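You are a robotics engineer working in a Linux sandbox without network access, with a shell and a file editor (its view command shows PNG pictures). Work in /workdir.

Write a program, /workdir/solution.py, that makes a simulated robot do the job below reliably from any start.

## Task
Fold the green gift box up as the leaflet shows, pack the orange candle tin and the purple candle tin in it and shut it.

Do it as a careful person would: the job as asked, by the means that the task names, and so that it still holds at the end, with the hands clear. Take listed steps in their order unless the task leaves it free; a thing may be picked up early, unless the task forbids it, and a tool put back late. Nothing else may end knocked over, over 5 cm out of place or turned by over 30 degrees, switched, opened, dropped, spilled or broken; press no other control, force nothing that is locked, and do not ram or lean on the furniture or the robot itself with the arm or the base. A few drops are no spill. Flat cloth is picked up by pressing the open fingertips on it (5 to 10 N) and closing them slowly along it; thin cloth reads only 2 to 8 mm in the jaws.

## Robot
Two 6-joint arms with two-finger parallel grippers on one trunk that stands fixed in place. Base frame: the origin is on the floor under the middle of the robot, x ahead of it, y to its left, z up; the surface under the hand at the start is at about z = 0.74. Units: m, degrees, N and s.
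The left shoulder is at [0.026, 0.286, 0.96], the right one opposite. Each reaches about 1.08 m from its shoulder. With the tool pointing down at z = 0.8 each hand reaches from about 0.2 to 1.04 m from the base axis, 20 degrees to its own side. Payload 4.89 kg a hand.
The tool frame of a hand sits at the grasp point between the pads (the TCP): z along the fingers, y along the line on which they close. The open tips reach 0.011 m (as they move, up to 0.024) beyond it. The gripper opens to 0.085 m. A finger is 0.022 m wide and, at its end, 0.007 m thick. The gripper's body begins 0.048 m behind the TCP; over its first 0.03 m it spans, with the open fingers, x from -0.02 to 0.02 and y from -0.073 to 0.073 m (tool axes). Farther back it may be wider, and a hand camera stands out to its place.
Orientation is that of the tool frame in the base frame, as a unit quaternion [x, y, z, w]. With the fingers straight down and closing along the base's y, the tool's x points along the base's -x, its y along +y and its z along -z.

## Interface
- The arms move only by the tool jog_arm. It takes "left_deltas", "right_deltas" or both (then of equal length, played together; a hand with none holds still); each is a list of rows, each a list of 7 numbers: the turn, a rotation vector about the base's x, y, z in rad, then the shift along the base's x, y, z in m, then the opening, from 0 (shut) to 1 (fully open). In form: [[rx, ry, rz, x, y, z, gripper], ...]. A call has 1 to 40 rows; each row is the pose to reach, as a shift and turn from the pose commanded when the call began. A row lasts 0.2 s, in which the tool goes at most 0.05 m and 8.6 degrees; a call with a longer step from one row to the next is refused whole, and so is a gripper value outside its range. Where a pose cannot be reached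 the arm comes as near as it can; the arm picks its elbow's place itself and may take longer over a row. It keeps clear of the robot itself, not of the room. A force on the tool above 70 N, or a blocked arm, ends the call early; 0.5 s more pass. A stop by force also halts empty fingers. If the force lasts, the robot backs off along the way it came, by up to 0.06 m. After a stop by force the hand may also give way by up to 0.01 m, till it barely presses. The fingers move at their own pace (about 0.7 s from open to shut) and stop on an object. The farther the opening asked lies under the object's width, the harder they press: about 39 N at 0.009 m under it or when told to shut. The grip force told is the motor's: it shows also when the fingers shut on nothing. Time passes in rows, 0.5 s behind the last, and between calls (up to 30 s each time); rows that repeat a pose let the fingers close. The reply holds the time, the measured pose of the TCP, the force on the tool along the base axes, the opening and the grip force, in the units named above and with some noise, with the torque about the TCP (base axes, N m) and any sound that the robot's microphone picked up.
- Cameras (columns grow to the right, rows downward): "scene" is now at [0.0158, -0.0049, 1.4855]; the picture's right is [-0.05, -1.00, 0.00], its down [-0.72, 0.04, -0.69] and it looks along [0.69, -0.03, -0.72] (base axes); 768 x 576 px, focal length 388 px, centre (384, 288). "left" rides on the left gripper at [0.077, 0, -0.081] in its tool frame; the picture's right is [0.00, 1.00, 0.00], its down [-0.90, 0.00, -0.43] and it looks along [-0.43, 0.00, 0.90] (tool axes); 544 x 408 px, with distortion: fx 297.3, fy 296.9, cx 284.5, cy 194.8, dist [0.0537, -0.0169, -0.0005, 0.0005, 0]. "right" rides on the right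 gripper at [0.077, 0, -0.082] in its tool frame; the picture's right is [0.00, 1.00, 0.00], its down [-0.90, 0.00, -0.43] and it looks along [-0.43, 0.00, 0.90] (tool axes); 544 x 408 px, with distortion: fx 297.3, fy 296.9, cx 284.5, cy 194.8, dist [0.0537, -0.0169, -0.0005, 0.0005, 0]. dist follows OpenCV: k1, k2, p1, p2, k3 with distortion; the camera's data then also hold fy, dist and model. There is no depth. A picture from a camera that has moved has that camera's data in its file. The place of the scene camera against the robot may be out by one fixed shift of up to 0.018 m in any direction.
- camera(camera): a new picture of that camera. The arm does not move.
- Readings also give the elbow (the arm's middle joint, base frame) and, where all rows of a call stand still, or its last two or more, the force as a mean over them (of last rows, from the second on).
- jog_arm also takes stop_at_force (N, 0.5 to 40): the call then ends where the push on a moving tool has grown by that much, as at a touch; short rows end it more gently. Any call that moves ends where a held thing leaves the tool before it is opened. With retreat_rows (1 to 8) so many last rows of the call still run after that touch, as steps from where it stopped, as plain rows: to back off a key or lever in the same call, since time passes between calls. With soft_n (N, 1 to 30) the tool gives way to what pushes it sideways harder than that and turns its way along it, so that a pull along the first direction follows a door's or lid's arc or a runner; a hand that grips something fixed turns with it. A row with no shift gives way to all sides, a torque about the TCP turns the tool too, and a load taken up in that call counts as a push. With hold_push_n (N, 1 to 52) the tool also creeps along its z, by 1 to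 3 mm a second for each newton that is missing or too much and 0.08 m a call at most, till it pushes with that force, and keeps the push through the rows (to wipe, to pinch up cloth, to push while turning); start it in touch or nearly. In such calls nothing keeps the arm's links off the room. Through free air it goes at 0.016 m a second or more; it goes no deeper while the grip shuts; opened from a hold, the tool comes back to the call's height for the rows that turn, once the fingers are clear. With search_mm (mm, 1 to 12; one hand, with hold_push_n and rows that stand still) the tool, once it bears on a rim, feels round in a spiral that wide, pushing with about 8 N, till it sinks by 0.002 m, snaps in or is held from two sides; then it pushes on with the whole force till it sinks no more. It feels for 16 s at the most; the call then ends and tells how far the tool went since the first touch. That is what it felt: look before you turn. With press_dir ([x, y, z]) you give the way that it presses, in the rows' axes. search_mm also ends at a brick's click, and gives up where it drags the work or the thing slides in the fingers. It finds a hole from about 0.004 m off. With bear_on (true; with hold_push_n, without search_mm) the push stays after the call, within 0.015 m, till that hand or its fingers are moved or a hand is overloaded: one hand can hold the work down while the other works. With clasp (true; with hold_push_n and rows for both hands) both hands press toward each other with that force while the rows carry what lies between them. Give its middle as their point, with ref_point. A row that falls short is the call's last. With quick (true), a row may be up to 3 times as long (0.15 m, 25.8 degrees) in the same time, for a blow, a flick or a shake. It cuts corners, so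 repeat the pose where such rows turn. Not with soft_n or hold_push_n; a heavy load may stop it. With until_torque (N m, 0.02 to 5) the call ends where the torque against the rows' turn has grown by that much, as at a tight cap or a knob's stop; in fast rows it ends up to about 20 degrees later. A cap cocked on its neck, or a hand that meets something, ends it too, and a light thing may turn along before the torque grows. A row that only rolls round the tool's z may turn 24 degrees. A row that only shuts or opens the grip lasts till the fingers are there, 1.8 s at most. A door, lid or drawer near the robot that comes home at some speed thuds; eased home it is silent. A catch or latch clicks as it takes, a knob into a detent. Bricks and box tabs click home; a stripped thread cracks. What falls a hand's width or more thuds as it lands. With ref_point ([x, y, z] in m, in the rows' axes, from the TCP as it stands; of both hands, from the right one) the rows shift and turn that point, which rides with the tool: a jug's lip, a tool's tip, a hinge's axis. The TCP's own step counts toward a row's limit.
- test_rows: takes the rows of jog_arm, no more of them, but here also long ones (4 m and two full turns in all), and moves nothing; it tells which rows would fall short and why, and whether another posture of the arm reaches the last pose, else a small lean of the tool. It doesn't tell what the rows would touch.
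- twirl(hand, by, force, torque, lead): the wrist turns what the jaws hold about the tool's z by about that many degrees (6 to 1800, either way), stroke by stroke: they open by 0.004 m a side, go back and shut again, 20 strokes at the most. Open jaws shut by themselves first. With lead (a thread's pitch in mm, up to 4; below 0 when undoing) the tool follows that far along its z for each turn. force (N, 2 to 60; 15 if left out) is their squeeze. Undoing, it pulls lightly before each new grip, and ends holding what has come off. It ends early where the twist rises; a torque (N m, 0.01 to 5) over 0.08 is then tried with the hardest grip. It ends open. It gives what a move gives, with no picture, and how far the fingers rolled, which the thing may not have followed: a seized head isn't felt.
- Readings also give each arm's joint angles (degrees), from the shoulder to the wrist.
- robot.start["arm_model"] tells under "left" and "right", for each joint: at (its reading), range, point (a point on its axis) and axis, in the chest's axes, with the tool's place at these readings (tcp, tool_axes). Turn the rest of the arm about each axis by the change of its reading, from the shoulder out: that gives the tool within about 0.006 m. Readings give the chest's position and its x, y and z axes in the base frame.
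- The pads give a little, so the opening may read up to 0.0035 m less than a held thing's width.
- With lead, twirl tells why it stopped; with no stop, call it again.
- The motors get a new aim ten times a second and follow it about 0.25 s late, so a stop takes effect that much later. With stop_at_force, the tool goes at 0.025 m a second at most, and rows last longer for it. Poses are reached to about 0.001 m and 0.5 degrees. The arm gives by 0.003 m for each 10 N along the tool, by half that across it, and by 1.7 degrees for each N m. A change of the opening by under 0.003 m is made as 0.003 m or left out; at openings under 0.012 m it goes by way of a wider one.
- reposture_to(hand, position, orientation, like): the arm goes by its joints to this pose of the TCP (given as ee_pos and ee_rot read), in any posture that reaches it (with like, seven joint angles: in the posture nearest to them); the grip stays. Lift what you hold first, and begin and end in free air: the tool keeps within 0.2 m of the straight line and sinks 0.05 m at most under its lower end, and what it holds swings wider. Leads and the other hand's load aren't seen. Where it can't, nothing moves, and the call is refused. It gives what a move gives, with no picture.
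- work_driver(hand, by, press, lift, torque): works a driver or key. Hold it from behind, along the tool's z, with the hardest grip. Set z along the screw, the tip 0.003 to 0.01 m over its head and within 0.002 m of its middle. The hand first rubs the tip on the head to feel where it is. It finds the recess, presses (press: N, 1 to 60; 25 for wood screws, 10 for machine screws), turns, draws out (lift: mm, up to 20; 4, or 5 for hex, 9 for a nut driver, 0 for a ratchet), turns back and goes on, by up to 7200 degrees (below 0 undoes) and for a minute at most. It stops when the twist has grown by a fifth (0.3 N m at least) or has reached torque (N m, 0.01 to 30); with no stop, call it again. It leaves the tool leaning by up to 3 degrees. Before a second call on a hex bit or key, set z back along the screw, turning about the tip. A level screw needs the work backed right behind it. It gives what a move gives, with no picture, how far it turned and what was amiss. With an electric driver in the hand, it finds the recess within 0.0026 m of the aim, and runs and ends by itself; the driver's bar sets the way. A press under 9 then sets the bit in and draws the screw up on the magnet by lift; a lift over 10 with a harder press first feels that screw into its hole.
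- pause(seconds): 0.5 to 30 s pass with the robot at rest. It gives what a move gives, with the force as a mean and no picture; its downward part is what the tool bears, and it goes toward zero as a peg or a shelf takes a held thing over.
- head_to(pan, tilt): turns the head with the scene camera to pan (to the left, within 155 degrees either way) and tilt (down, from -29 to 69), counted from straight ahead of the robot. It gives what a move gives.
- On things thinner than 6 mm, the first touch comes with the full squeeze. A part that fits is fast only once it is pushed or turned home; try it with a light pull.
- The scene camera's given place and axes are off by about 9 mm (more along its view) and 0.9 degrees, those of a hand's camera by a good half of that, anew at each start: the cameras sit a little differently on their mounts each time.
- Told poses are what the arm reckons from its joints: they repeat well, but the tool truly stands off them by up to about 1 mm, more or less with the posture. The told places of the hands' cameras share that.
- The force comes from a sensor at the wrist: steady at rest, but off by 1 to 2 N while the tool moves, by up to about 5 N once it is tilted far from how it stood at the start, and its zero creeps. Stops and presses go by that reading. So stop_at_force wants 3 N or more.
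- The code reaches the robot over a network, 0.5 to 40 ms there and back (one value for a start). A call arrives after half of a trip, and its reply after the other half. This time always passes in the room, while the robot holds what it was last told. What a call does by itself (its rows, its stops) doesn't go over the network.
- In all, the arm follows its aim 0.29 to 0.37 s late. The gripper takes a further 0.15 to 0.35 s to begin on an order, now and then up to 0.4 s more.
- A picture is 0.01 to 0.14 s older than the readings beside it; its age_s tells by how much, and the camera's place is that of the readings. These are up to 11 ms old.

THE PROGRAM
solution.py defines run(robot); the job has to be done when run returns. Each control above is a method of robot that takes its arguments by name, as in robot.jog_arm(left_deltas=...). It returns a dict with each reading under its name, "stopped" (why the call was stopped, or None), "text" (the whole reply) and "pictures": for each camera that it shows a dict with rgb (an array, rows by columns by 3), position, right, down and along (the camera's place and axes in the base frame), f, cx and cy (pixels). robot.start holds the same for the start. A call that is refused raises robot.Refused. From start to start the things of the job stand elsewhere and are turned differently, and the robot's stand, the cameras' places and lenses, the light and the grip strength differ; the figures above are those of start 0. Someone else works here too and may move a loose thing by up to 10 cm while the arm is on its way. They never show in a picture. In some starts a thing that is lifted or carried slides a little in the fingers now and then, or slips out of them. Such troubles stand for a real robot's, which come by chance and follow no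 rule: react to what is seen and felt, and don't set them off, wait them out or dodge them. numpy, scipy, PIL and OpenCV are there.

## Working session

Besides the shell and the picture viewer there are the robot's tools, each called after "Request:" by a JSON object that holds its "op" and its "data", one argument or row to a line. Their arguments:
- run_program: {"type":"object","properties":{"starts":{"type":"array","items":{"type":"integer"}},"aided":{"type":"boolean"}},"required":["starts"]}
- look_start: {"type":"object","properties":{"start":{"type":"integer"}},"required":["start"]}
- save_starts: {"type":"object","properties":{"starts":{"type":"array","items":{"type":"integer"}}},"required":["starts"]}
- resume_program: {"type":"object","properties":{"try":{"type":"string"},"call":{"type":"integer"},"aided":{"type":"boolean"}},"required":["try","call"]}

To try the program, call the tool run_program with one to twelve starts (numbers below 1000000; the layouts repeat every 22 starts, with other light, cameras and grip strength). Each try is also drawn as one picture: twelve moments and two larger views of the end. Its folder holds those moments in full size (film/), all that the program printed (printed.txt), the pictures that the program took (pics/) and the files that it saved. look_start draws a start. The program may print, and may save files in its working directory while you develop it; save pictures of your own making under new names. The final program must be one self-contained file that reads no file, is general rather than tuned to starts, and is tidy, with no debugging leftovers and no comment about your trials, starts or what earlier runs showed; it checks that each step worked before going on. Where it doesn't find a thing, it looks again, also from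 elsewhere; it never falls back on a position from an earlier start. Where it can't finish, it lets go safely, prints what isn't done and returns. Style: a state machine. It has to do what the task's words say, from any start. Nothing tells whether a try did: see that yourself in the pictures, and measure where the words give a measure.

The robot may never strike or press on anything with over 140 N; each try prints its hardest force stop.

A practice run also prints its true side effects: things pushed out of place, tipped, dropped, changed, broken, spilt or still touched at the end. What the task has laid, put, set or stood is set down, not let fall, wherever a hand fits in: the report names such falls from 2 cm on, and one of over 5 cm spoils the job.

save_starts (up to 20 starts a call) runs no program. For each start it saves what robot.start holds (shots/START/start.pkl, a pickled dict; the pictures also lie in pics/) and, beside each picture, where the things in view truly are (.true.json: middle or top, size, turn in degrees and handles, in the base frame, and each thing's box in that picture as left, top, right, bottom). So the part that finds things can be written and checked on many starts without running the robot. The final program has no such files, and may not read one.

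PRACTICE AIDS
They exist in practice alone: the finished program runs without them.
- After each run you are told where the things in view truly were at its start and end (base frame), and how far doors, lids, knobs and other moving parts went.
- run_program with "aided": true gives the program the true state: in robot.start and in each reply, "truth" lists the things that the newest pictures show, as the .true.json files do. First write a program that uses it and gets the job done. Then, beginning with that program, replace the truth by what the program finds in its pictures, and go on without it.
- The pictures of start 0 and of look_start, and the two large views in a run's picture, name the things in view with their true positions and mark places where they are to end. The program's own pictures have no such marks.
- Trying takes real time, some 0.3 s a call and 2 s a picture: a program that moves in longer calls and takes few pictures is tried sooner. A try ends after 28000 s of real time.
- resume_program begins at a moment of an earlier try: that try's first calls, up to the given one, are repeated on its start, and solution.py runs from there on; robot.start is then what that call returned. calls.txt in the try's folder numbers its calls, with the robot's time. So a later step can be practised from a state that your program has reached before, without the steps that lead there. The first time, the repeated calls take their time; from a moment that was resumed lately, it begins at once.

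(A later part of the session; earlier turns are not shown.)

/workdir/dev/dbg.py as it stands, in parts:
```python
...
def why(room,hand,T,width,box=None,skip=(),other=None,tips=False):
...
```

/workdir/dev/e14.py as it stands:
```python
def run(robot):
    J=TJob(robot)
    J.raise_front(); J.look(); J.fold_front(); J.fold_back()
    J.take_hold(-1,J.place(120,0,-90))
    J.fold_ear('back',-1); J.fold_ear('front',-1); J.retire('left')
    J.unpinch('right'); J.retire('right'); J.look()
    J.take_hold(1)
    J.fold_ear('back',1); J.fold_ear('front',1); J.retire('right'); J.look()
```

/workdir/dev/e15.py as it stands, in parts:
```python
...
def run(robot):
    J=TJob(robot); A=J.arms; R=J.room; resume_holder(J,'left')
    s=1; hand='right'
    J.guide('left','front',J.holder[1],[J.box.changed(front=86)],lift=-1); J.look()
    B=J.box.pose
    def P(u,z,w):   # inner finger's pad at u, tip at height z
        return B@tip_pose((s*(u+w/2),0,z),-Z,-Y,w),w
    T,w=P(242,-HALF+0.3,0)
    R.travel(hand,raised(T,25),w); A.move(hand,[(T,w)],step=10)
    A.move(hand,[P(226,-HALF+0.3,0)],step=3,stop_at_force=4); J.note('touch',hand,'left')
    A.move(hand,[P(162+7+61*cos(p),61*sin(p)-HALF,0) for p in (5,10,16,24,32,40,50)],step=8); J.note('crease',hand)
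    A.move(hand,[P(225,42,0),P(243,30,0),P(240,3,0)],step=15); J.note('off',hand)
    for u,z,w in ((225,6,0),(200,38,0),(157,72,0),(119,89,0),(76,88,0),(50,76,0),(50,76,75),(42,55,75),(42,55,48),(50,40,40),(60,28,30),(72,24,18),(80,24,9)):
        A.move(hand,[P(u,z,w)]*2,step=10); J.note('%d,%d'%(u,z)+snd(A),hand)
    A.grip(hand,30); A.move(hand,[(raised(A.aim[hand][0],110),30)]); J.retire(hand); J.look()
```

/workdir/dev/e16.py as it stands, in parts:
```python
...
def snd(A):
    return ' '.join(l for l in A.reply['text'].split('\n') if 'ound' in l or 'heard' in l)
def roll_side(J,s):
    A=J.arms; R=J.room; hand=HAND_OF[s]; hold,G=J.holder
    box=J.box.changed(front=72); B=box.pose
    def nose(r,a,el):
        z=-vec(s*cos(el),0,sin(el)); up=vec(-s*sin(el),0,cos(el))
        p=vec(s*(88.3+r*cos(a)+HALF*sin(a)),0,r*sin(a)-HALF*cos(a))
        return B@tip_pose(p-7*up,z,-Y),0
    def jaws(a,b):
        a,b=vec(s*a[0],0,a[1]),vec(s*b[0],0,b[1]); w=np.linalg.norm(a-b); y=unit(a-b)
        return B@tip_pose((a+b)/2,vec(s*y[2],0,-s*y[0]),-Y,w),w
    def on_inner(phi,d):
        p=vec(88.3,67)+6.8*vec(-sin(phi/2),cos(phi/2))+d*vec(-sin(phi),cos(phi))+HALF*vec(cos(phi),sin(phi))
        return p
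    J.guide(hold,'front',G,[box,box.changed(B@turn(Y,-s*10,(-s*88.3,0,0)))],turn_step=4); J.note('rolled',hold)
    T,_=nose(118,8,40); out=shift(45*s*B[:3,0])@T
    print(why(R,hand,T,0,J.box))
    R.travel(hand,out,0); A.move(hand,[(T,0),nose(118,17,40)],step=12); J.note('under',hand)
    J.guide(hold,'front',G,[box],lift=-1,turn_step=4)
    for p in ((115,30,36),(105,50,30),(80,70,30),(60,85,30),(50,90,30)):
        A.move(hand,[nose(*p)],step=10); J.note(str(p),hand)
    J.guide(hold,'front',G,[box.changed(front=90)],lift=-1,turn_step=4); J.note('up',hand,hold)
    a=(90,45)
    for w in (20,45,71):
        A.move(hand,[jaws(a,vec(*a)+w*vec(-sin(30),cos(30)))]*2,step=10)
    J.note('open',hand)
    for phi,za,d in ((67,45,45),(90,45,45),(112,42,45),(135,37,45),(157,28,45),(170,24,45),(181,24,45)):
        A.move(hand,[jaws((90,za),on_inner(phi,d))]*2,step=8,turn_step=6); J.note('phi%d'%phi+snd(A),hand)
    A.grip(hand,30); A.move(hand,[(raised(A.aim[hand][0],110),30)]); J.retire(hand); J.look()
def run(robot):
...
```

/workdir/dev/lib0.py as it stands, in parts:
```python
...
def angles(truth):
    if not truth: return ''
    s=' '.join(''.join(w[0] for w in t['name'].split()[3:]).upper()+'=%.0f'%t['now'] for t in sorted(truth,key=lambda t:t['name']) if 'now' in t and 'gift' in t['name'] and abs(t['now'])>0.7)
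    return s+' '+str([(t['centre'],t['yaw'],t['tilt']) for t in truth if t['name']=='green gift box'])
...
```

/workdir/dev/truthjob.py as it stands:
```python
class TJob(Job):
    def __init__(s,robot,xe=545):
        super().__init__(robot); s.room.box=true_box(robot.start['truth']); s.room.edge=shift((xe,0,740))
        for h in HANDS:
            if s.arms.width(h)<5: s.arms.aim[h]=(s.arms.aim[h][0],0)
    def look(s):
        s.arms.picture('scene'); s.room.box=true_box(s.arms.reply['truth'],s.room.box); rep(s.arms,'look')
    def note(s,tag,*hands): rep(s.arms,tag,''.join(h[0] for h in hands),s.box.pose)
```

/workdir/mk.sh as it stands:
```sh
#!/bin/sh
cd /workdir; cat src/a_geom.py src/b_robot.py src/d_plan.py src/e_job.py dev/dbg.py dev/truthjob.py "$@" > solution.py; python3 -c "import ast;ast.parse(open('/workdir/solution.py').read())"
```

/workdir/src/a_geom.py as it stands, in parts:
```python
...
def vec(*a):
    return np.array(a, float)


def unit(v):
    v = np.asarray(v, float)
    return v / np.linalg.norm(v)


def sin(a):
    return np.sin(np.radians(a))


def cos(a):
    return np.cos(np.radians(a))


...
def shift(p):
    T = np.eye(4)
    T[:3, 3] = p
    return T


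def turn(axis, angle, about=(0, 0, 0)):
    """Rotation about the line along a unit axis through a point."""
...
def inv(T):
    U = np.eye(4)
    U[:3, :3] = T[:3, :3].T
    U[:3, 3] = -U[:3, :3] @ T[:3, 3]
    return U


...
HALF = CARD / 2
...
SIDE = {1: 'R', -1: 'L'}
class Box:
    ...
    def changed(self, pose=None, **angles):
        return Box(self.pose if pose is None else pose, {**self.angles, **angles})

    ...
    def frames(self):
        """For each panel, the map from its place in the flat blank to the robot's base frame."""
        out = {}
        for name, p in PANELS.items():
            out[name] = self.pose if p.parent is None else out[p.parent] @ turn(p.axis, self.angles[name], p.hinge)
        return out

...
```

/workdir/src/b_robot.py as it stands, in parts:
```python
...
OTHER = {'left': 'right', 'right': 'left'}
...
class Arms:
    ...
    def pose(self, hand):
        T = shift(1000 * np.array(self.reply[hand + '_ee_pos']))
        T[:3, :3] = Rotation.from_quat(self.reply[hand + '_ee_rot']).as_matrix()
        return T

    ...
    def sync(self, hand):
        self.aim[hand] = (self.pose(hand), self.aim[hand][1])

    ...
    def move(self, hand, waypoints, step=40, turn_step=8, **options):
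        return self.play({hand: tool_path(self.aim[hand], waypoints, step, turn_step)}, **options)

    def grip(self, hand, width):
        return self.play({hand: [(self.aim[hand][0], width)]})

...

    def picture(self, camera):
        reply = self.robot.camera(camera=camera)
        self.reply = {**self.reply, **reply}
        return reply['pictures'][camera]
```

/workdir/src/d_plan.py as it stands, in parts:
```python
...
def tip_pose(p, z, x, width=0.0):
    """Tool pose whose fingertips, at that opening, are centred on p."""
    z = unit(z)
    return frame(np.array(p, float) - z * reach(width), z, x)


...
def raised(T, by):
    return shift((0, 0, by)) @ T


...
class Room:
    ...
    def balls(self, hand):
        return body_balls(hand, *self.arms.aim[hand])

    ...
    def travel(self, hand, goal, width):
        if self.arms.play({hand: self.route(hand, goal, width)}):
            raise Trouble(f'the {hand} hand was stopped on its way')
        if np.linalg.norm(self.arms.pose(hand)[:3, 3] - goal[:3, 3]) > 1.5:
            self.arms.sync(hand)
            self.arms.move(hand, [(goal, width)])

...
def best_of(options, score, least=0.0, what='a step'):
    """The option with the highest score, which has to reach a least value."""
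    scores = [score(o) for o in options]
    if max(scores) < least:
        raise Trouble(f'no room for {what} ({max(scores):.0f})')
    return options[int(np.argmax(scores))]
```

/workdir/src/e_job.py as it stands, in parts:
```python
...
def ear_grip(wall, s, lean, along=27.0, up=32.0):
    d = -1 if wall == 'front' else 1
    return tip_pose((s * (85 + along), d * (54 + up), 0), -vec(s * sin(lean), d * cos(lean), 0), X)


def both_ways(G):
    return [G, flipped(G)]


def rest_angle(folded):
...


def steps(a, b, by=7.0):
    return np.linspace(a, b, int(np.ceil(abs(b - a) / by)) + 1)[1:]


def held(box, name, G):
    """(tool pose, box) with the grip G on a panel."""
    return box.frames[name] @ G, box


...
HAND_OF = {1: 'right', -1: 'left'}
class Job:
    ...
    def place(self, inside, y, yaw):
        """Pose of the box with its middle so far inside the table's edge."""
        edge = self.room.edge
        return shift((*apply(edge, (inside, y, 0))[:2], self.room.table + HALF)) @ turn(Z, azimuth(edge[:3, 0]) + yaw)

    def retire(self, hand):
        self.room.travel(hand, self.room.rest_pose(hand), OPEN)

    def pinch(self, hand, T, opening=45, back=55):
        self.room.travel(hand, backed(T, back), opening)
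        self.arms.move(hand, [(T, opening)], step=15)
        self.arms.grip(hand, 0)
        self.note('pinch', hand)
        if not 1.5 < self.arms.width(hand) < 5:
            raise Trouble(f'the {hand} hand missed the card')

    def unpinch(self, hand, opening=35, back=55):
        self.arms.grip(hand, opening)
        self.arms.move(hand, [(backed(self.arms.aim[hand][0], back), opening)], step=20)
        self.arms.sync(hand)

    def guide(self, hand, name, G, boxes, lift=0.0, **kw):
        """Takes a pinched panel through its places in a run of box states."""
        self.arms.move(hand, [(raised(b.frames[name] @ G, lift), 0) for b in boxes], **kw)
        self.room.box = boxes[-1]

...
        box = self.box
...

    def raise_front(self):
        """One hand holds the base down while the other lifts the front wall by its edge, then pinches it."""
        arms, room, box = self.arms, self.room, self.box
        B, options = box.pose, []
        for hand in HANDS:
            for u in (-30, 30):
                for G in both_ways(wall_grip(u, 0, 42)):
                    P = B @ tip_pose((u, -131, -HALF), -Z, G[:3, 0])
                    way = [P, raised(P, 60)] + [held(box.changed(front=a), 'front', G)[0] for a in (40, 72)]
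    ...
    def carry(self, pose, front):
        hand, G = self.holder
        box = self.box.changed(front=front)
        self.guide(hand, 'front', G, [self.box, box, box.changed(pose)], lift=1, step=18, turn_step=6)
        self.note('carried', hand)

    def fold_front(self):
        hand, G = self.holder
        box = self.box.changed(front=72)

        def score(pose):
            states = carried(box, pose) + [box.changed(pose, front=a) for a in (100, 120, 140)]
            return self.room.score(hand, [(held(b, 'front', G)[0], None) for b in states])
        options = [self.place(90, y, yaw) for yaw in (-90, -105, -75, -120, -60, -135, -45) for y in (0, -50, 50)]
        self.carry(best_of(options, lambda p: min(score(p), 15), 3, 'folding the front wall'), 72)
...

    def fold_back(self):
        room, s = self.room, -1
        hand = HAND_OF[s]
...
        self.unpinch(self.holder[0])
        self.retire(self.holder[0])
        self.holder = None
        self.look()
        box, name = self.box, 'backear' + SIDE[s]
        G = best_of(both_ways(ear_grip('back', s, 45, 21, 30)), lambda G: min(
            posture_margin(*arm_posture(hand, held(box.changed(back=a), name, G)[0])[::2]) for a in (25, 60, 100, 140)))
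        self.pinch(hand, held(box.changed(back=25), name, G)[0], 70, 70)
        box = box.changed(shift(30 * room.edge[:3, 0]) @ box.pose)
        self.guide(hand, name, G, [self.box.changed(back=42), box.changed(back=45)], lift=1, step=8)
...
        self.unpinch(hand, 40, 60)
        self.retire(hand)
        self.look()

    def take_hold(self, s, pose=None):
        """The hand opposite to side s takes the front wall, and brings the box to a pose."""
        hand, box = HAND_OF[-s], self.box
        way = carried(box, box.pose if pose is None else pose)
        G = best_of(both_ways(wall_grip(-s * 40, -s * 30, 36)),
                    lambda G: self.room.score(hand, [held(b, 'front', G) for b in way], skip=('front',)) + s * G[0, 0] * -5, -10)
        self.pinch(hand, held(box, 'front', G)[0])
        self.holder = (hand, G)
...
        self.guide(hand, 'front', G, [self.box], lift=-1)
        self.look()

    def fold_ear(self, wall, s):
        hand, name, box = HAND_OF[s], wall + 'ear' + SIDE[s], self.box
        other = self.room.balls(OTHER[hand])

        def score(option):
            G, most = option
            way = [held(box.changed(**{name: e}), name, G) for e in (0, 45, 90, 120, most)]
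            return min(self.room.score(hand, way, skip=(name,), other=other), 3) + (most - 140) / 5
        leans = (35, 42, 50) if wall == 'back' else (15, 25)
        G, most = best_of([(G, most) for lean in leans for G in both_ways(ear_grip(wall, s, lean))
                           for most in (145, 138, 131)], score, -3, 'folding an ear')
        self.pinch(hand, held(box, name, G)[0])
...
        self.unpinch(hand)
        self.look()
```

Request:
{"op": "resume_program", "data": {
  "try": "023_start10",
  "call": 19,
  "aided": true
}}

```text
start 10: the program ran to its end; ended at 241 s after 47 calls; force stops 0; side effects: gift box front is still touched; picture: runs/029_start10/film.png
truly, at the start (base frame, m): green gift box middle [0.75, -0.037, 0.741], turned -88.0 degrees; candle tin middle [0.921, 0.158, 0.751], turned 178.0 degrees; green gift box inside top [0.754, -0.037, 0.743], turned -88.0 degrees; candle tin middle [0.765, -0.329, 0.751], turned -92.0 degrees; green gift box left inner wall middle [0.744, 0.158, 0.741], turned to 0.0 degrees (shut 90.0, open 0.0); green gift box left front ear middle [0.661, 0.069, 0.741], turned to -0.0 degrees (shut 90.0, open 0.0); green gift box left wall top middle [0.745, 0.121, 0.741], turned to 0.0 degrees (shut 90.0, open 0.0); green gift box left outer wall middle [0.746, 0.085, 0.741], turned to -0.0 degrees (shut 90.0, open 0.0); dome nut middle [0.675, -0.655, 0.758], turned -90.0 degrees; green gift box left back ear middle [0.833, 0.074, 0.741], turned to 0.0 degrees (shut 90.0, open 0.0); green gift box front wall middle [0.663, -0.04, 0.741], turned to 0.0 degrees (shut 90.0, open 0.0); green gift box back wall middle [0.838, -0.035, 0.741], turned to -0.0 degrees (shut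 90.0, open 0.0); green gift box left lid wing middle [0.92, 0.07, 0.741], turned to 0.0 degrees (shut 90.0, open 0.0); new cartridge middle [0.773, -0.635, 0.774], turned -90.0 degrees
truly, at the end (base frame, m): green gift box middle [0.635, -0.046, 0.742], turned -90.0 degrees; candle tin middle [0.921, 0.158, 0.751], turned 178.0 degrees; green gift box inside top [0.639, -0.046, 0.743], turned -90.0 degrees; candle tin middle [0.765, -0.329, 0.751], turned -92.0 degrees; green gift box front wall middle [0.579, -0.045, 0.775], turned to 85.8 degrees (shut 90.0, open 0.0); green gift box left front ear middle [0.579, 0.063, 0.774], turned to -1.1 degrees (shut 90.0, open 0.0); green gift box left outer wall middle [0.635, 0.076, 0.742], turned to 0.0 degrees (shut 90.0, open 0.0); green gift box right front ear middle [0.578, -0.154, 0.774], turned to -1.1 degrees (shut 90.0, open 0.0); green gift box left wall top middle [0.636, 0.113, 0.742], turned to 0.0 degrees (shut 90.0, open 0.0); green gift box back wall middle [0.723, -0.046, 0.742], turned to 0.0 degrees (shut 90.0, open 0.0); green gift box right outer wall middle [0.635, -0.168, 0.742], turned to 0.0 degrees (shut 90.0, open 0.0); green gift box left back ear middle [0.721, 0.063, 0.742], turned to 0.3 degrees (shut 90.0, open 0.0); green gift box left inner wall middle [0.636, 0.149, 0.742], turned to -0.0 degrees (shut 90.0, open 0.0); green gift box right wall top middle [0.634, -0.205, 0.742], turned to 0.1 degrees (shut 90.0, open 0.0); green gift box right inner wall middle [0.634, -0.241, 0.742], turned to 0.1 degrees (shut 90.0, open 0.0); green gift box lid middle [0.808, -0.046, 0.742], turned to 0.0 degrees (shut 90.0, open 0.0)
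truly, parts that move: green gift box left inner wall turns from 90 (shut) to 0 (open) degrees: 0 at the start, 0 to 0 on the way, -0 at the end; green gift box left front ear turns from 90 (shut) to 0 (open) degrees: -0 at the start, -11.5 to -0 on the way, -1.1 at the end; green gift box left wall top turns from 90 (shut) to 0 (open) degrees: 0 at the start, 0 to 0 on the way, 0 at the end; green gift box left outer wall turns from 90 (shut) to 0 (open) degrees: -0 at the start, -0 to 0.2 on the way, 0 at the end; green gift box left back ear turns from 90 (shut) to 0 (open) degrees: 0 at the start, 0 to 0.3 on the way, 0.3 at the end; green gift box front wall turns from 90 (shut) to 0 (open) degrees: 0 at the start, 0 to 142 on the way, 85.8 at the end; green gift box back wall turns from 90 (shut) to 0 (open) degrees: -0 at the start, -0 to 1.4 on the way, 0 at the end; green gift box left lid wing turns from 90 (shut) to 0 (open) degrees: 0 at the start, 0 to 0.2 on the way, 0.2 at the end
look | front70 @637,-50,742 y-90 t1 
dwell20 free | front85 @636,-49,742 y-90 t0 
quick free | front85 @635,-49,742 y-90 t0 
quick free | front85 @636,-49,742 y-90 t0 
3 quick free | front85 @635,-48,742 y-90 t0 
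dwell30 free | front85 @635,-47,742 y-90 t0 
dwell60 free | front85 @635,-47,742 y-90 t0 
reverse to 40 and again free | front84 @634,-46,742 y-90 t0
```

```bash
cd /workdir && python3 - <<'EOF'
s=open('src/e_job.py').read()
s=s.replace('''    """Where a crease springs back to."""
    return 0.555 * folded - 4''','''    """Where a crease that was held for a while springs back to."""
    return 0.64 * folded - 5''')
s=s.replace('''    def raise_front(self):''','''    def crease(self, hand, name, G, hinge, most, lift=0.0):
        """Bends a crease past its place, lets the card set, and eases it back to just above its rest."""
        box = self.box
        self.guide(hand, name, G, [box.changed(**{hinge: a}) for a in steps(box.angles[hinge], most)], lift)
        self.arms.pause(12)
        self.note('crease', hand)
        self.guide(hand, name, G, [box.changed(**{hinge: a}) for a in steps(most, rest_angle(most) + 4)], lift)

    def raise_front(self):''')
s=s.replace('''        box = self.box
        self.guide(hand, 'front', G, [box.changed(front=a) for a in (*steps(72, 142), 142, *steps(142, 72))], lift=1)
        self.note('front', hand)
''','''        self.crease(hand, 'front', G, 'front', 142, lift=1)
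''')
s=s.replace("self.carry(self.place(80, 70 * s, 0), 72)","self.carry(self.place(80, 70 * s, 0), 88)")
s=s.replace('''        self.guide(hand, name, G, [box.changed(back=a) for a in (*steps(45, 142), 142)], lift=1)
        self.note('back', hand)
        self.guide(hand, name, G, [box.changed(back=a) for a in steps(142, 70)], lift=1)
''','''        self.crease(hand, name, G, 'back', 142, lift=1)
''')
s=s.replace("self.carry(way[-1].pose, 78)","self.carry(way[-1].pose, 86)")
s=s.replace('''        angles = (*steps(box.angles[name], most), most, *steps(most, rest_angle(most)))
        self.guide(hand, name, G, [box.changed(**{name: e}) for e in angles])
''','''        self.crease(hand, name, G, name, most)
''')
open('src/e_job.py','w').write(s)
s=open('src/b_robot.py').read()
s=s.replace('''    def picture(self, camera):''','''    def pause(self, seconds):
        self.reply = self.robot.pause(seconds=seconds)

    def picture(self, camera):''')
open('src/b_robot.py','w').write(s)
EOF
./mk.sh dev/e14.py && python3 dev/fake.py 10 0 3
```

```text
10 TROUBLE no room for folding an ear (-14) ['fold_ear', 'best_of']
0 TROUBLE no room for folding an ear (-14) ['fold_ear', 'best_of']
3 TROUBLE no room for folding an ear (-14) ['fold_ear', 'best_of']
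```

```bash
cd /workdir && cat > /tmp/t.py <<'EOF'
def fold_ear(self, wall, s):
        hand, name, box = HAND_OF[s], wall + 'ear' + SIDE[s], self.box
        other = self.room.balls(OTHER[hand])
        if s>0: return
        for back in ((75,85) if wall=='back' else (75,)):
          box=box.changed(back=back)
          for lean in ((30,42,55) if wall=='back' else (15,)):
           for G in both_ways(ear_grip(wall,s,lean)):
            print(wall,back,lean,G[0,0].round(1))
            for e in (110,125,140):
                T,b=held(box.changed(**{name: e}), name, G); w=why(self.room,hand,T,3,b,(name,),other); print('    ',e,w[:8],w[w.index('table')+9:],end='')
            print()
        self.room.box=box.changed(**{name:80})
Job.fold_ear=fold_ear
EOF
./mk.sh dev/e14.py /tmp/t.py && python3 dev/fake.py 10
```

```text
back 75 30 0.9
     110 post 35  lid -7 tuck -8 wingL -1 other 67     125 post 52  lid -11 tuck -13 wingL -2 other 48     140 post 50  back 8 lid -14 tuck -18 wingL -3 other 43
back 75 30 -0.9
     110 post 58   other 55     125 post 53   other 27     140 post 50  back 8 lid -8 tuck 11 other 5
back 75 42 0.7
     110 post 35   other 50     125 post 42  tuck 12 other 21     140 post 38  back 9 lid 2 tuck 1 other 13
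back 75 42 -0.7
     110 post 49   other 47     125 post 42   other 10     140 post 38  back 9 lid 2 other -13
back 75 55 0.6
     110 post 33   other 31     125 post 31   other -13     140 post 26  lid 11 other -46
back 75 55 -0.6
     110 post 40  front 10 other 31     125 post 31  front -12 other -13     140 post 26  front -15 lid 11 other -46
back 85 30 0.9
     110 post 36  lid -7 tuck -8 wingL -1 other 60     125 post 48  lid -11 tuck -13 wingL -2 other 37     140 post 45  back 8 lid -14 tuck -18 wingL -3 other 27
back 85 30 -0.9
     110 post 53   other 52     125 post 48   other 19     140 post 45  back 8 lid -8 tuck 11 other -2
back 85 42 0.7
     110 post 35   other 42     125 post 37  tuck 12 other 7     140 post 33  back 9 lid 2 tuck 1 other -16
back 85 42 -0.7
     110 post 44   other 42     125 post 37  front -3 other 4     140 post 33  front -9 back 9 lid 2 other -19
back 85 55 0.6
     110 post 32  front 6 other 34     125 post 25  front -5 other -14     140 post 20  front 0 lid 11 other -48
back 85 55 -0.6
     110 post 35   other 34     125 post 25  front -2 other -14     140 post 20  front -19 lid 11 frontearR 12 other -48
front 75 15 1.0
     110 post 70   other 65     125 post 67  front 12 other 56     140 post 64  front 7 other 49
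front 75 15 -1.0
     110 post -5  lid -0 other 65     125 post 7 q front 12 other 56     140 post 20  front 7 other 33
10 ok 50 431 1.0
```

```bash
cd /workdir && sed -i 's/leans = (35, 42, 50) if/leans = (30, 35, 42) if/; s/for most in (145, 138, 131)\]/for most in (142, 136, 130, 124, 118)]/; s/for e in (0, 45, 90, 120, most)\]/for e in (0, 45, 90, 110, most)]/' src/e_job.py && cat > dev/e14.py <<'EOF'
ONLY=('front','back','backearL','frontearL','backearR','frontearR')
def run(robot):
    J=TJob(robot)
    J.raise_front(); J.look(); J.fold_front(); J.fold_back()
    J.take_hold(-1,J.place(120,0,-90))
    J.fold_ear('back',-1); J.fold_ear('front',-1); J.retire('left')
    J.unpinch('right'); J.retire('right'); J.look()
    J.take_hold(1)
    J.fold_ear('back',1); J.fold_ear('front',1); J.retire('right'); J.look()
EOF
./mk.sh dev/e14.py && python3 dev/fake.py 10 0 3
```

```text
10 ok 78 679 1.6
0 ok 78 692 1.6
3 ok 78 708 1.9
```

Request:
{"op": "resume_program", "data": {
  "try": "023_start10",
  "call": 0,
  "aided": true
}}

```text
refused: call: 1 to 85 in that try
```

Request:
{"op": "run_program", "data": {
  "starts": [10],
  "aided": true
}}

```text
start 10: the program ran to its end; ended at 277 s after 97 calls; force stops 0; side effects: gift box front is still touched; picture: runs/030_start10/film.png
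truly, at the start (base frame, m): green gift box middle [0.75, -0.037, 0.741], turned -88.0 degrees; candle tin middle [0.921, 0.158, 0.751], turned 178.0 degrees; green gift box inside top [0.754, -0.037, 0.743], turned -88.0 degrees; candle tin middle [0.765, -0.329, 0.751], turned -92.0 degrees; green gift box left inner wall middle [0.744, 0.158, 0.741], turned to 0.0 degrees (shut 90.0, open 0.0); green gift box left front ear middle [0.661, 0.069, 0.741], turned to -0.0 degrees (shut 90.0, open 0.0); green gift box left wall top middle [0.745, 0.121, 0.741], turned to 0.0 degrees (shut 90.0, open 0.0); green gift box left outer wall middle [0.746, 0.085, 0.741], turned to -0.0 degrees (shut 90.0, open 0.0); dome nut middle [0.675, -0.655, 0.758], turned -90.0 degrees; green gift box left back ear middle [0.833, 0.074, 0.741], turned to 0.0 degrees (shut 90.0, open 0.0); green gift box front wall middle [0.663, -0.04, 0.741], turned to 0.0 degrees (shut 90.0, open 0.0); green gift box back wall middle [0.838, -0.035, 0.741], turned to -0.0 degrees (shut 90.0, open 0.0); green gift box left lid wing middle [0.92, 0.07, 0.741], turned to 0.0 degrees (shut 90.0, open 0.0); new cartridge middle [0.773, -0.635, 0.774], turned -90.0 degrees
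truly, at the end (base frame, m): green gift box middle [0.666, 0.001, 0.742], turned -90.0 degrees; candle tin middle [0.921, 0.158, 0.751], turned 178.0 degrees; green gift box inside top [0.67, 0.001, 0.743], turned -90.0 degrees; candle tin middle [0.765, -0.329, 0.751], turned -92.0 degrees; green gift box left front ear middle [0.632, 0.088, 0.775], turned to 84.5 degrees (shut 90.0, open 0.0); green gift box front wall middle [0.609, 0.0, 0.775], turned to 85.6 degrees (shut 90.0, open 0.0); green gift box left outer wall middle [0.665, 0.123, 0.742], turned to 0.1 degrees (shut 90.0, open 0.0); green gift box left back ear middle [0.706, 0.091, 0.779], turned to 76.7 degrees (shut 90.0, open 0.0); green gift box left wall top middle [0.665, 0.16, 0.742], turned to -0.0 degrees (shut 90.0, open 0.0); green gift box back wall middle [0.73, 0.001, 0.774], turned to 72.4 degrees (shut 90.0, open 0.0); green gift box right front ear middle [0.633, -0.087, 0.775], turned to 84.3 degrees (shut 90.0, open 0.0); green gift box left inner wall middle [0.664, 0.196, 0.742], turned to -0.0 degrees (shut 90.0, open 0.0); green gift box left lid wing middle [0.755, 0.103, 0.855], turned to 0.1 degrees (shut 90.0, open 0.0); green gift box lid middle [0.756, 0.001, 0.855], turned to -0.6 degrees (shut 90.0, open 0.0); green gift box right back ear middle [0.707, -0.089, 0.779], turned to 76.8 degrees (shut 90.0, open 0.0); green gift box right outer wall middle [0.666, -0.121, 0.742], turned to 0.0 degrees (shut 90.0, open 0.0)
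truly, parts that move: green gift box left inner wall turns from 90 (shut) to 0 (open) degrees: 0 at the start, 0 to 0 on the way, -0 at the end; green gift box left front ear turns from 90 (shut) to 0 (open) degrees: -0 at the start, -7.6 to 142 on the way, 84.5 at the end; green gift box left wall top turns from 90 (shut) to 0 (open) degrees: 0 at the start, 0 to 0 on the way, -0 at the end; green gift box left outer wall turns from 90 (shut) to 0 (open) degrees: -0 at the start, -4.5 to 0.2 on the way, 0.1 at the end; green gift box left back ear turns from 90 (shut) to 0 (open) degrees: 0 at the start, -2.9 to 129.7 on the way, 76.7 at the end; green gift box front wall turns from 90 (shut) to 0 (open) degrees: 0 at the start, 0 to 140.2 on the way, 85.6 at the end; green gift box back wall turns from 90 (shut) to 0 (open) degrees: -0 at the start, -0 to 139.1 on the way, 72.4 at the end; green gift box left lid wing turns from 90 (shut) to 0 (open) degrees: 0 at the start, 0 to 0.1 on the way, 0.1 at the end
lifted r[-30 -90  57] F[ 0 -7  4] w0 | front60 @753,-37,741 y-88 t0 
look | front26 @753,-37,741 y-88 t0 
pinch r[-30 -87  27] F[-1 -1 -1] w3 | front40 @753,-37,741 y-88 t0 
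look | front39 @754,-37,742 y-88 t1 
carried r[-30 -67  42] F[0 1 0] w3 | back1 front70 @636,-50,742 y-90 t1 
crease r[-31 -19  28] F[1 1 4] w3 | front140 feL-8 feR-8 @637,-49,742 y-90 t1 
carried r[-30 -55  44] F[ 0  0 -1] w3 | front88 feL-1 feR-1 @625,-70,742 y0 t0 
look | front83 feL-1 feR-1 @625,-70,742 y0 t0 
pinch l[-102   84   16] F[-1 -2  1] w3 | back21 front83 beL8 feL-1 @631,-79,749 y-1 t7 
crease l[-103   33   27] F[-5  3  9] w4 | back139 front82 beL-3 feL-1 beR-7 @663,-57,749 y1 t5 
look | front82 feL-1 feR-1 @659,-67,741 y-3 t0 
pinch r[ 40 -59  36] F[0 0 1] w3 | back80 front82 beL4 feL-1 beR-1 feR-1 @659,-67,742 y-3 t0 
carried r[ 40 -56  37] F[-2  0  1] w3 | back76 front85 beL4 feL-1 beR-1 feR-1 @665,0,742 y-90 t0 
look | back76 front86 beL4 feL-1 beR-1 feR-1 @665,0,742 y-90 t0 
pinch l[-112   60   32] F[2 0 1] w3 | back76 front86 beL4 feL-1 beR-1 feR-1 @666,0,742 y-90 t0 
crease l[-68  42  36] F[ 1 -1  0] w3 | back75 front86 beL130 feL-1 beR-1 feR-1 @666,0,742 y-90 t0 
look | back75 front86 beL77 feL-1 beR-1 feR-1 @666,0,742 y-90 t0 
pinch l[-112  -57   32] F[0 0 0] w3 | back74 front86 beL77 beR-1 feR-1 @666,-1,742 y-90 t0 
crease l[-63 -40  33] F[3 1 0] w3 | back74 front86 beL77 feL142 beR-1 feR-1 @666,0,742 y-90 t0 
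look | back74 front86 beL77 feL85 beR-1 feR-1 @666,0,742 y-90 t0 
look | beL77 feL85 feR-1 @665,0,741 y-90 t0 
pinch l[-39 -57  36] F[2 0 0] w3 | back73 front85 beL77 feL85 beR-1 feR-1 @665,0,742 y-90 t0 
carried l[-39 -57  36] F[1 0 0] w3 | back73 front85 beL77 feL85 beR-1 feR-1 @665,0,742 y-90 t1 
look | back73 front86 beL77 feL85 beR-1 feR-1 @665,0,742 y-90 t0 
pinch r[113  63  31] F[-1 -1  1] w3 | back73 front86 beL77 feL84 feR-1 @665,0,742 y-90 t0 
crease r[67 43 37] F[-2 -1  2] w3 | back73 front85 beL77 feL84 beR130 feR-1 @666,0,742 y-90 t0 
look | back72 front86 beL77 feL84 beR77 feR-1 @666,1,742 y-90 t0 
pinch r[112 -57  32] F[-2 -1  0] w3 | back72 front86 beL77 feL84 beR77 feR-1 @666,1,742 y-90 t0 
crease r[ 64 -40  33] F[ 1  0 -1] w3 | back72 front86 beL77 feL84 beR77 feR142 @666,1,742 y-89 t0 
look | back72 front86 beL77 feL84 beR77 feR84 @666,1,742 y-90 t0 
look | back72 front86 beL77 feL84 beR77 feR84 @666,1,742 y-90 t0
```

```bash
cd /workdir && python3 - <<'EOF'
s=open('dev/e16.py').read()
s=s.replace("changed(front=72)","changed(front=86)")
s=s.replace("""    for p in ((115,30,36),(105,50,30),(80,70,30),(60,85,30),(50,90,30)):
        A.move(hand,[nose(*p)],step=10); J.note(str(p),hand)
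""","""    A.move(hand,[nose(*p) for p in ((115,30,36),(105,50,30),(80,70,30),(60,85,30),(50,90,30))],step=10)
""")
a=s.index("    for phi,za,d in"); b=s.index("    A.grip(hand,30)")
s=s[:a]+'''    for phi,za,d in ((67,45,45),(90,45,45),(112,42,45),(135,39,43),(150,35,40),(165,34,37),(175,34,36),(183,34,35)):
        A.move(hand,[jaws((90,za),on_inner(phi,d))]*2,step=8,turn_step=6); J.note('phi%d'%phi+snd(A),hand)
    print(A.reply['text'][-400:])
    A.picture(hand)
'''+s[b:]
open('dev/e16.py','w').write(s)
EOF
./mk.sh dev/e16.py
```

```text
(no output)
```

Request:
{"op": "resume_program", "data": {
  "try": "030_start10",
  "call": 97,
  "aided": true
}}

```text
start 10: the program crashed; ended at 308 s after 21 calls; force stops 0; side effects: gift box front is still touched; picture: runs/031_start10/film.png
truly, at the start (base frame, m): green gift box middle [0.75, -0.037, 0.741], turned -88.0 degrees; candle tin middle [0.921, 0.158, 0.751], turned 178.0 degrees; green gift box inside top [0.754, -0.037, 0.743], turned -88.0 degrees; candle tin middle [0.765, -0.329, 0.751], turned -92.0 degrees; green gift box left inner wall middle [0.744, 0.158, 0.741], turned to 0.0 degrees (shut 90.0, open 0.0); green gift box left front ear middle [0.661, 0.069, 0.741], turned to -0.0 degrees (shut 90.0, open 0.0); green gift box left wall top middle [0.745, 0.121, 0.741], turned to 0.0 degrees (shut 90.0, open 0.0); green gift box left outer wall middle [0.746, 0.085, 0.741], turned to -0.0 degrees (shut 90.0, open 0.0); dome nut middle [0.675, -0.655, 0.758], turned -90.0 degrees; green gift box left back ear middle [0.833, 0.074, 0.741], turned to 0.0 degrees (shut 90.0, open 0.0); green gift box front wall middle [0.663, -0.04, 0.741], turned to 0.0 degrees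 (shut 90.0, open 0.0); green gift box back wall middle [0.838, -0.035, 0.741], turned to -0.0 degrees (shut 90.0, open 0.0); green gift box left lid wing middle [0.92, 0.07, 0.741], turned to 0.0 degrees (shut 90.0, open 0.0); new cartridge middle [0.773, -0.635, 0.774], turned -90.0 degrees
truly, at the end (base frame, m): green gift box middle [0.665, 0.001, 0.742], turned -90.0 degrees; candle tin middle [0.921, 0.158, 0.751], turned 178.0 degrees; green gift box inside top [0.669, 0.001, 0.743], turned -90.0 degrees; candle tin middle [0.765, -0.329, 0.751], turned -92.0 degrees; green gift box left front ear middle [0.635, 0.088, 0.773], turned to 84.5 degrees (shut 90.0, open 0.0); green gift box front wall middle [0.611, 0.001, 0.775], turned to 90.3 degrees (shut 90.0, open 0.0); green gift box right inner wall middle [0.666, -0.102, 0.817], turned to 64.6 degrees (shut 90.0, open 0.0); green gift box right wall top middle [0.666, -0.13, 0.797], turned to 33.4 degrees (shut 90.0, open 0.0); green gift box right lid wing middle [0.756, -0.1, 0.855], turned to 0.0 degrees (shut 90.0, open 0.0); green gift box left back ear middle [0.706, 0.092, 0.779], turned to 76.7 degrees (shut 90.0, open 0.0); green gift box left outer wall middle [0.665, 0.123, 0.742], turned to 0.5 degrees (shut 90.0, open 0.0); green gift box right back ear middle [0.707, -0.089, 0.779], turned to 76.8 degrees (shut 90.0, open 0.0); green gift box right front ear middle [0.636, -0.085, 0.774], turned to 86.6 degrees (shut 90.0, open 0.0); green gift box right outer wall middle [0.666, -0.109, 0.768], turned to 50.9 degrees (shut 90.0, open 0.0); green gift box lid middle [0.755, 0.002, 0.855], turned to -0.5 degrees (shut 90.0, open 0.0); green gift box back wall middle [0.729, 0.001, 0.774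], turned to 72.6 degrees (shut 90.0, open 0.0)
truly, parts that move: green gift box left inner wall turns from 90 (shut) to 0 (open) degrees: 0 at the start, 0 to 0 on the way, -0 at the end; green gift box left front ear turns from 90 (shut) to 0 (open) degrees: -0 at the start, -7.6 to 142 on the way, 84.5 at the end; green gift box left wall top turns from 90 (shut) to 0 (open) degrees: 0 at the start, 0 to 0.1 on the way, 0.1 at the end; green gift box left outer wall turns from 90 (shut) to 0 (open) degrees: -0 at the start, -4.5 to 9.6 on the way, 0.5 at the end; green gift box left back ear turns from 90 (shut) to 0 (open) degrees: 0 at the start, -2.9 to 129.7 on the way, 76.7 at the end; green gift box front wall turns from 90 (shut) to 0 (open) degrees: 0 at the start, 0 to 140.2 on the way, 90.3 at the end; green gift box back wall turns from 90 (shut) to 0 (open) degrees: -0 at the start, -0 to 139.1 on the way, 72.6 at the end; green gift box left lid wing turns from 90 (shut) to 0 (open) degrees: 0 at the start, 0 to 0.1 on the way, 0.1 at the end
7 innerR 7
under r[206   0 -24] F[-1 -2  0] w0 | back72 front86 beR77 feR84 outR2 @665,2,756 y-90 t10 
up l[-40 -54  35] F[ 0 -1  5] w3 r[94  0 44] F[-1 -2  0] w0 | back72 front90 beR88 feR89 inR1 outR87 topR1 @666,1,742 y-90 t0 
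open r[74  0 77] F[ 0 -2  0] w73 | back72 front90 beR90 feR90 inR10 outR90 topR13 @667,2,742 y-89 t0 
phi67 r[68  0 70] F[ 0 -2  2] w68 | back72 front90 beR92 feR90 inR13 outR90 topR36 @666,2,742 y-89 t0 
phi90 r[65  0 61] F[ 0 -3  3] w61 | back72 front90 beR97 feR90 inR15 outR90 topR61 @666,2,742 y-89 t0 
phi112 r[66  0 51] F[ 0 -1  5] w53 | back72 front90 beR98 feR90 inR43 outR90 topR65 @666,1,742 y-89 t0 
phi135 r[70  1 44] F[2 1 8] w43 | back72 front90 beR94 feR90 inR87 outR90 topR53 @666,2,741 y-89 t0 
phi150 r[75  0 42] F[ 0 -3 12] w36 | back72 front90 beR89 feR90 inR108 outR89 topR48 @666,1,741 y-89 t0 
phi165 r[76  1 41] F[-6  0 12] w37 | back72 front90 beR89 feR90 inR112 outR90 topR46 @666,1,741 y-89 t0 
phi175 r[79  0 40] F[-8 -1 10] w38 | back72 front90 beR89 feR90 inR114 outR90 topR46 @666,0,741 y-89 t0 
phi183 r[80  0 41] F[-9 -3 10] w38 | back72 front90 beR89 feR90 inR115 outR90 topR46 @666,0,741 y-90 t0 
right_ft_torque: [0.63, 0.06, -0.07]
right_grip_width: 0.0383
right_gripper_force: 32.5
right_joint angles: [23.0, 43.2, 0.0, 81.4, 119.8, 102.8, 23.1]
right_elbow: [0.325, -0.2998, 1.27]
right joints allow a turn about the tool's z of: [150.0, -190.0]
chest position: [-0.0002, 0.0001, 0.96]
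chest axes: [[1.0, 0.0, 0.0003], [0.0, 1.0, -0.0001], [-0.0003, 0.0001, 1.0]]
head pan, tilt: [-11.3, 48.8]
Traceback (most recent call last):
  File "solution.py", line 757, in run
    roll_side(J,1)
    ~~~~~~~~~^^^^^
  File "solution.py", line 754, in roll_side
    A.grip(hand,30); A.move(hand,[(raised(A.aim[hand][0],110),30)]); J.retire(hand); J.look()
                     ~~~~~~^^^^^^^^^^^^^^^^^^^^^^^^^^^^^^^^^^^^^^^^
  File "solution.py", line 337, in move
    return self.play({hand: tool_path(self.aim[hand], waypoints, step, turn_step)}, **options)
           ~~~~~~~~~^^^^^^^^^^^^^^^^^^^^^^^^^^^^^^^^^^^^^^^^^^^^^^^^^^^^^^^^^^^^^^^^^^^^^^^^^^
  File "solution.py", line 331, in play
    raise Trouble(f'the {h} hand did not get where it was sent')
<run_path>.Trouble: the right hand did not get where it was sent
```

```bash
cd /workdir && cat > dev/e18.py <<'EOF'
def resume_holder(J,hand,name='front'):
    J.look(); T=J.arms.pose(hand); J.holder=(hand,inv(J.box.frames[name])@T)
ONLY=('front','back','lid','outerR','topR','innerR','backearR','frontearR')
def snd(A):
    return ' '.join(l for l in A.reply['text'].split('\n') if 'ound' in l or 'heard' in l or 'click' in l)
def lid_grip(s,lean=45):
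    return tip_pose((s*52,192,0),-vec(s*sin(lean),cos(lean),0),X)
def hold_lid(J,s):
    hand=HAND_OF[s]; box=J.box
    G=best_of(both_ways(lid_grip(s)),lambda G:J.room.score(hand,[held(box.changed(back=a),'lid',G) for a in (box.angles['back'],92)],skip=('lid','tuck','wing'+SIDE[s]))+s*G[0,0])
    print('lid grip',G[:3,0],why(J.room,hand,held(box,'lid',G)[0],3,box))
    J.pinch(hand,held(box,'lid',G)[0],60,70); J.holder=(hand,G)
def roll_side(J,s):
    A=J.arms; R=J.room; hand=HAND_OF[s]; hold,G=J.holder
    box=J.box.changed(back=90,lid=0); B=box.pose
    def nose(r,a,el):
        z=-vec(s*cos(el),0,sin(el)); up=vec(-s*sin(el),0,cos(el))
        p=vec(s*(88.3+r*cos(a)+HALF*sin(a)),0,r*sin(a)-HALF*cos(a))
        return B@tip_pose(p-7*up,z,-Y),0
    def jaws(a,b):
        a,b=vec(s*a[0],0,a[1]),vec(s*b[0],0,b[1]); w=np.linalg.norm(a-b); y=unit(a-b)
        return B@tip_pose((a+b)/2,vec(s*y[2],0,-s*y[0]),-Y,w),w
    def on_inner(phi,d):
        p=vec(88.3,67)+6.8*vec(-sin(phi/2),cos(phi/2))+d*vec(-sin(phi),cos(phi))+HALF*vec(cos(phi),sin(phi))
        return p
    J.guide(hold,'lid',G,[box,box.changed(B@turn(Y,-s*10,(-s*88.3,0,0)))],turn_step=4,step=10); J.note('rolled',hold)
    T,_=nose(118,8,40); out=shift(45*s*B[:3,0])@T
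    R.travel(hand,out,0); A.move(hand,[(T,0),nose(118,17,40)],step=12); J.note('under',hand)
    J.guide(hold,'lid',G,[box],lift=-1.5,turn_step=4,step=10); J.note('down',hold)
    A.move(hand,[nose(*p) for p in ((115,30,36),(105,50,30),(80,70,30),(60,85,30),(50,90,30))],step=10); J.note('up',hand,hold)
    a=(90,45)
    for w in (20,45,71):
        A.move(hand,[jaws(a,vec(*a)+w*vec(-sin(30),cos(30)))]*2,step=10)
    J.note('open',hand)
    for phi,za,d in ((67,45,45),(90,45,45),(112,42,45),(135,39,43),(150,35,40),(165,34,37),(175,34,36),(183,34,35)):
        A.move(hand,[jaws((90,za),on_inner(phi,d))]*2,step=8,turn_step=6); J.note('phi%d'%phi+snd(A),hand)
    A.grip(hand,35); A.sync(hand); A.move(hand,[(raised(A.aim[hand][0],110),35)]); J.retire(hand); J.look()
def run(robot):
    J=TJob(robot); resume_holder(J,'left')
    J.unpinch('left'); J.retire('left'); J.look()
    hold_lid(J,-1)
    roll_side(J,1)
EOF
./mk.sh dev/e18.py
```

```text
(no output)
```

Request:
{"op": "resume_program", "data": {
  "try": "030_start10",
  "call": 97,
  "aided": true
}}

```text
start 10: the program ran to its end; ended at 328 s after 29 calls; force stops 0; side effects: gift box lid is still touched; gift box left dust is still touched; picture: runs/032_start10/film.png
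truly, at the start (base frame, m): green gift box middle [0.75, -0.037, 0.741], turned -88.0 degrees; candle tin middle [0.921, 0.158, 0.751], turned 178.0 degrees; green gift box inside top [0.754, -0.037, 0.743], turned -88.0 degrees; candle tin middle [0.765, -0.329, 0.751], turned -92.0 degrees; green gift box left inner wall middle [0.744, 0.158, 0.741], turned to 0.0 degrees (shut 90.0, open 0.0); green gift box left front ear middle [0.661, 0.069, 0.741], turned to -0.0 degrees (shut 90.0, open 0.0); green gift box left wall top middle [0.745, 0.121, 0.741], turned to 0.0 degrees (shut 90.0, open 0.0); green gift box left outer wall middle [0.746, 0.085, 0.741], turned to -0.0 degrees (shut 90.0, open 0.0); dome nut middle [0.675, -0.655, 0.758], turned -90.0 degrees; green gift box left back ear middle [0.833, 0.074, 0.741], turned to 0.0 degrees (shut 90.0, open 0.0); green gift box front wall middle [0.663, -0.04, 0.741], turned to 0.0 degrees (shut 90.0, open 0.0); green gift box back wall middle [0.838, -0.035, 0.741], turned to -0.0 degrees (shut 90.0, open 0.0); green gift box left lid wing middle [0.92, 0.07, 0.741], turned to 0.0 degrees (shut 90.0, open 0.0); new cartridge middle [0.773, -0.635, 0.774], turned -90.0 degrees
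truly, at the end (base frame, m): green gift box middle [0.663, 0.001, 0.741], turned -90.0 degrees; green gift box inside top [0.667, 0.001, 0.743], turned -90.0 degrees; candle tin middle [0.765, -0.329, 0.751], turned -92.0 degrees; green gift box left lid wing middle [0.719, 0.103, 0.861], turned to 0.1 degrees (shut 90.0, open 0.0); green gift box lid middle [0.719, 0.001, 0.861], turned to 2.4 degrees (shut 90.0, open 0.0); green gift box tuck flap middle [0.719, 0.001, 0.943], turned to -0.0 degrees (shut 90.0, open 0.0); green gift box left back ear middle [0.694, 0.091, 0.775], turned to 76.7 degrees (shut 90.0, open 0.0); green gift box back wall middle [0.718, 0.001, 0.775], turned to 87.7 degrees (shut 90.0, open 0.0); green gift box left front ear middle [0.629, 0.088, 0.776], turned to 84.4 degrees (shut 90.0, open 0.0); green gift box left outer wall middle [0.662, 0.123, 0.742], turned to 0.3 degrees (shut 90.0, open 0.0); green gift box right lid wing middle [0.72, -0.101, 0.861], turned to -1.5 degrees (shut 90.0, open 0.0); green gift box front wall middle [0.605, 0.001, 0.774], turned to 83.7 degrees (shut 90.0, open 0.0); green gift box left wall top middle [0.662, 0.16, 0.742], turned to 0.3 degrees (shut 90.0, open 0.0); green gift box right inner wall middle [0.663, -0.098, 0.81], turned to 61.7 degrees (shut 90.0, open 0.0); green gift box right back ear middle [0.694, -0.086, 0.775], turned to 84.4 degrees (shut 90.0, open 0.0); green gift box left inner wall middle [0.662, 0.196, 0.742], turned to 0.0 degrees (shut 90.0, open 0.0)
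truly, parts that move: green gift box left inner wall turns from 90 (shut) to 0 (open) degrees: 0 at the start, 0 to 0 on the way, 0 at the end; green gift box left front ear turns from 90 (shut) to 0 (open) degrees: -0 at the start, -0 to 84.5 on the way, 84.4 at the end; green gift box left wall top turns from 90 (shut) to 0 (open) degrees: 0 at the start, 0 to 0.3 on the way, 0.3 at the end; green gift box left outer wall turns from 90 (shut) to 0 (open) degrees: -0 at the start, -0 to 10.2 on the way, 0.3 at the end; green gift box left back ear turns from 90 (shut) to 0 (open) degrees: 0 at the start, 0 to 76.7 on the way, 76.7 at the end; green gift box front wall turns from 90 (shut) to 0 (open) degrees: 0 at the start, 0 to 85.6 on the way, 83.7 at the end; green gift box back wall turns from 90 (shut) to 0 (open) degrees: -0 at the start, -0 to 88.6 on the way, 87.7 at the end; green gift box left lid wing turns from 90 (shut) to 0 (open) degrees: 0 at the start, 0 to 0.8 on the way, 0.1 at the end
look | back72 front86 beR77 feR84 @666,1,742 y-90 t0 
look | feR84 @665,1,741 y-90 t0 
lid grip [-0.7 -0.7  0. ] post 26 q=[  3  48  67 100  44 -85] table 137 lid 1 tuck 1 wingL 0
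pinch l[-52  96 131] F[ 2 -1  1] w3 | back72 front84 beR77 @665,1,742 y-90 t0 
rolled l[-52  54 138] F[ 3 -2  1] w3 | back89 front84 lid2 beR77 @664,2,757 y-90 t10 
under r[206   0 -24] F[-2 -2  0] w0 | back88 lid2 beR77 feR84 outR1 @663,3,757 y-90 t10 
down l[-52  54 138] F[-1 -1  5] w3 | back88 lid2 beR77 feR84 inR7 outR16 topR8 @663,2,742 y-90 t0 
up l[-52  54 137] F[0 0 5] w3 r[94  0 44] F[-1 -1  2] w0 | back87 front83 lid3 beR89 feR89 inR1 outR87 topR1 @662,2,742 y-90 t0 
open r[74  0 77] F[ 0 -3  0] w74 | back87 front83 lid5 beR90 feR90 inR10 outR90 topR13 @659,2,743 y-90 t2 
phi67 r[68  0 70] F[ 0 -2  2] w68 | back87 front83 lid3 beR90 feR90 inR13 outR90 topR36 @661,2,742 y-90 t0 
phi90 r[65  0 61] F[ 1 -1  2] w60 | back87 front83 lid3 beR90 feR90 inR10 outR90 topR71 @661,2,741 y-90 t0 
phi112 r[65  0 49] F[0 1 2] w52 | back87 front83 lid3 beR90 feR90 inR21 outR90 topR86 @662,2,741 y-90 t0 
phi135 r[71  0 41] F[-1  1  3] w40 | back87 front83 lid3 beR90 feR90 inR42 outR90 topR89 @662,1,741 y-90 t0 
phi150 r[75  0 36] F[0 0 1] w30 | back88 front84 lid3 beR90 feR90 inR57 outR90 topR90 @662,1,742 y-90 t0 
phi165 r[80  0 34] F[0 0 1] w20 | back88 front84 lid3 beR90 feR90 inR81 outR90 topR84 @662,2,742 y-90 t0 
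phi175 r[85  1 36] F[5 1 6] w16 | back88 front84 lid3 beR92 feR91 inR108 outR90 topR69 @663,2,741 y-90 t0 
phi183 r[86  0 36] F[4 2 4] w16 | back88 front84 lid3 beR90 feR90 inR108 outR90 topR72 @663,3,742 y-90 t0 
look | back88 front84 lid2 beR84 inR62 @663,1,741 y-90 t0
```

```bash
cd /workdir && sed -n 97,126p runs/032_start10/calls.txt | tr '\n' ';' | cut -c1-900; cat > dev/e19.py <<'EOF'
ONLY=('front','back','lid','outerR','topR','innerR','backearR','frontearR')
def snd(A):
    return ' '+' '.join(l for l in A.reply['text'].split('\n') if not l.startswith(('left','right','chest','head','time')))+str([k for k in A.reply if not k.startswith(('left','right','chest','head','time')) and k not in('text','pictures','truth','stopped')])
def run(robot):
    J=TJob(robot); A=J.arms; R=J.room; s=1; hand='right'
    B=shift((665,1,741.45))@turn(Z,-90)
    def jaws(a,b):
        a,b=vec(s*a[0],0,a[1]),vec(s*b[0],0,b[1]); w=np.linalg.norm(a-b); y=unit(a-b)
        return B@tip_pose((a+b)/2,vec(s*y[2],0,-s*y[0]),-Y,w),w
    def on_inner(phi,d):
        return vec(81.5,67)+d*vec(-sin(phi),cos(phi))+HALF*vec(cos(phi),sin(phi))
    J.room.box=J.box.changed(B)
    for phi,d in ((135,43),(150,44),(162,45),(171,46),(177,47),(183,48)):
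        b=on_inner(phi,d); A.move(hand,[jaws((90,b[1]),b)]*3,step=8,turn_step=6); J.note('phi%d'%phi+snd(A),hand)
    A.picture(hand)
    A.grip(hand,35); A.sync(hand); A.move(hand,[(raised(A.aim[hand][0],110),35)]); J.retire(hand); J.look()
EOF
./mk.sh dev/e19.py
```

```text
97 277.0 s camera;98 277.0 s camera;99 278.5 s jog_arm;100 279.7 s jog_arm;101 284.0 s jog_arm;102 284.0 s camera;103 288.7 s jog_arm;104 290.4 s jog_arm;105 292.2 s jog_arm;106 294.4 s jog_arm;107 296.5 s jog_arm;108 298.4 s jog_arm;109 299.6 s jog_arm;110 303.6 s jog_arm;111 304.9 s jog_arm;112 306.1 s jog_arm;113 307.4 s jog_arm;114 308.9 s jog_arm;115 310.3 s jog_arm;116 311.8 s jog_arm;117 313.2 s jog_arm;118 314.9 s jog_arm;119 317.6 s jog_arm;120 319.5 s jog_arm;121 321.2 s jog_arm;122 323.4 s jog_arm;123 324.7 s jog_arm;124 327.1 s jog_arm;125 328.0 s jog_arm;126 328.0 s camera;
```

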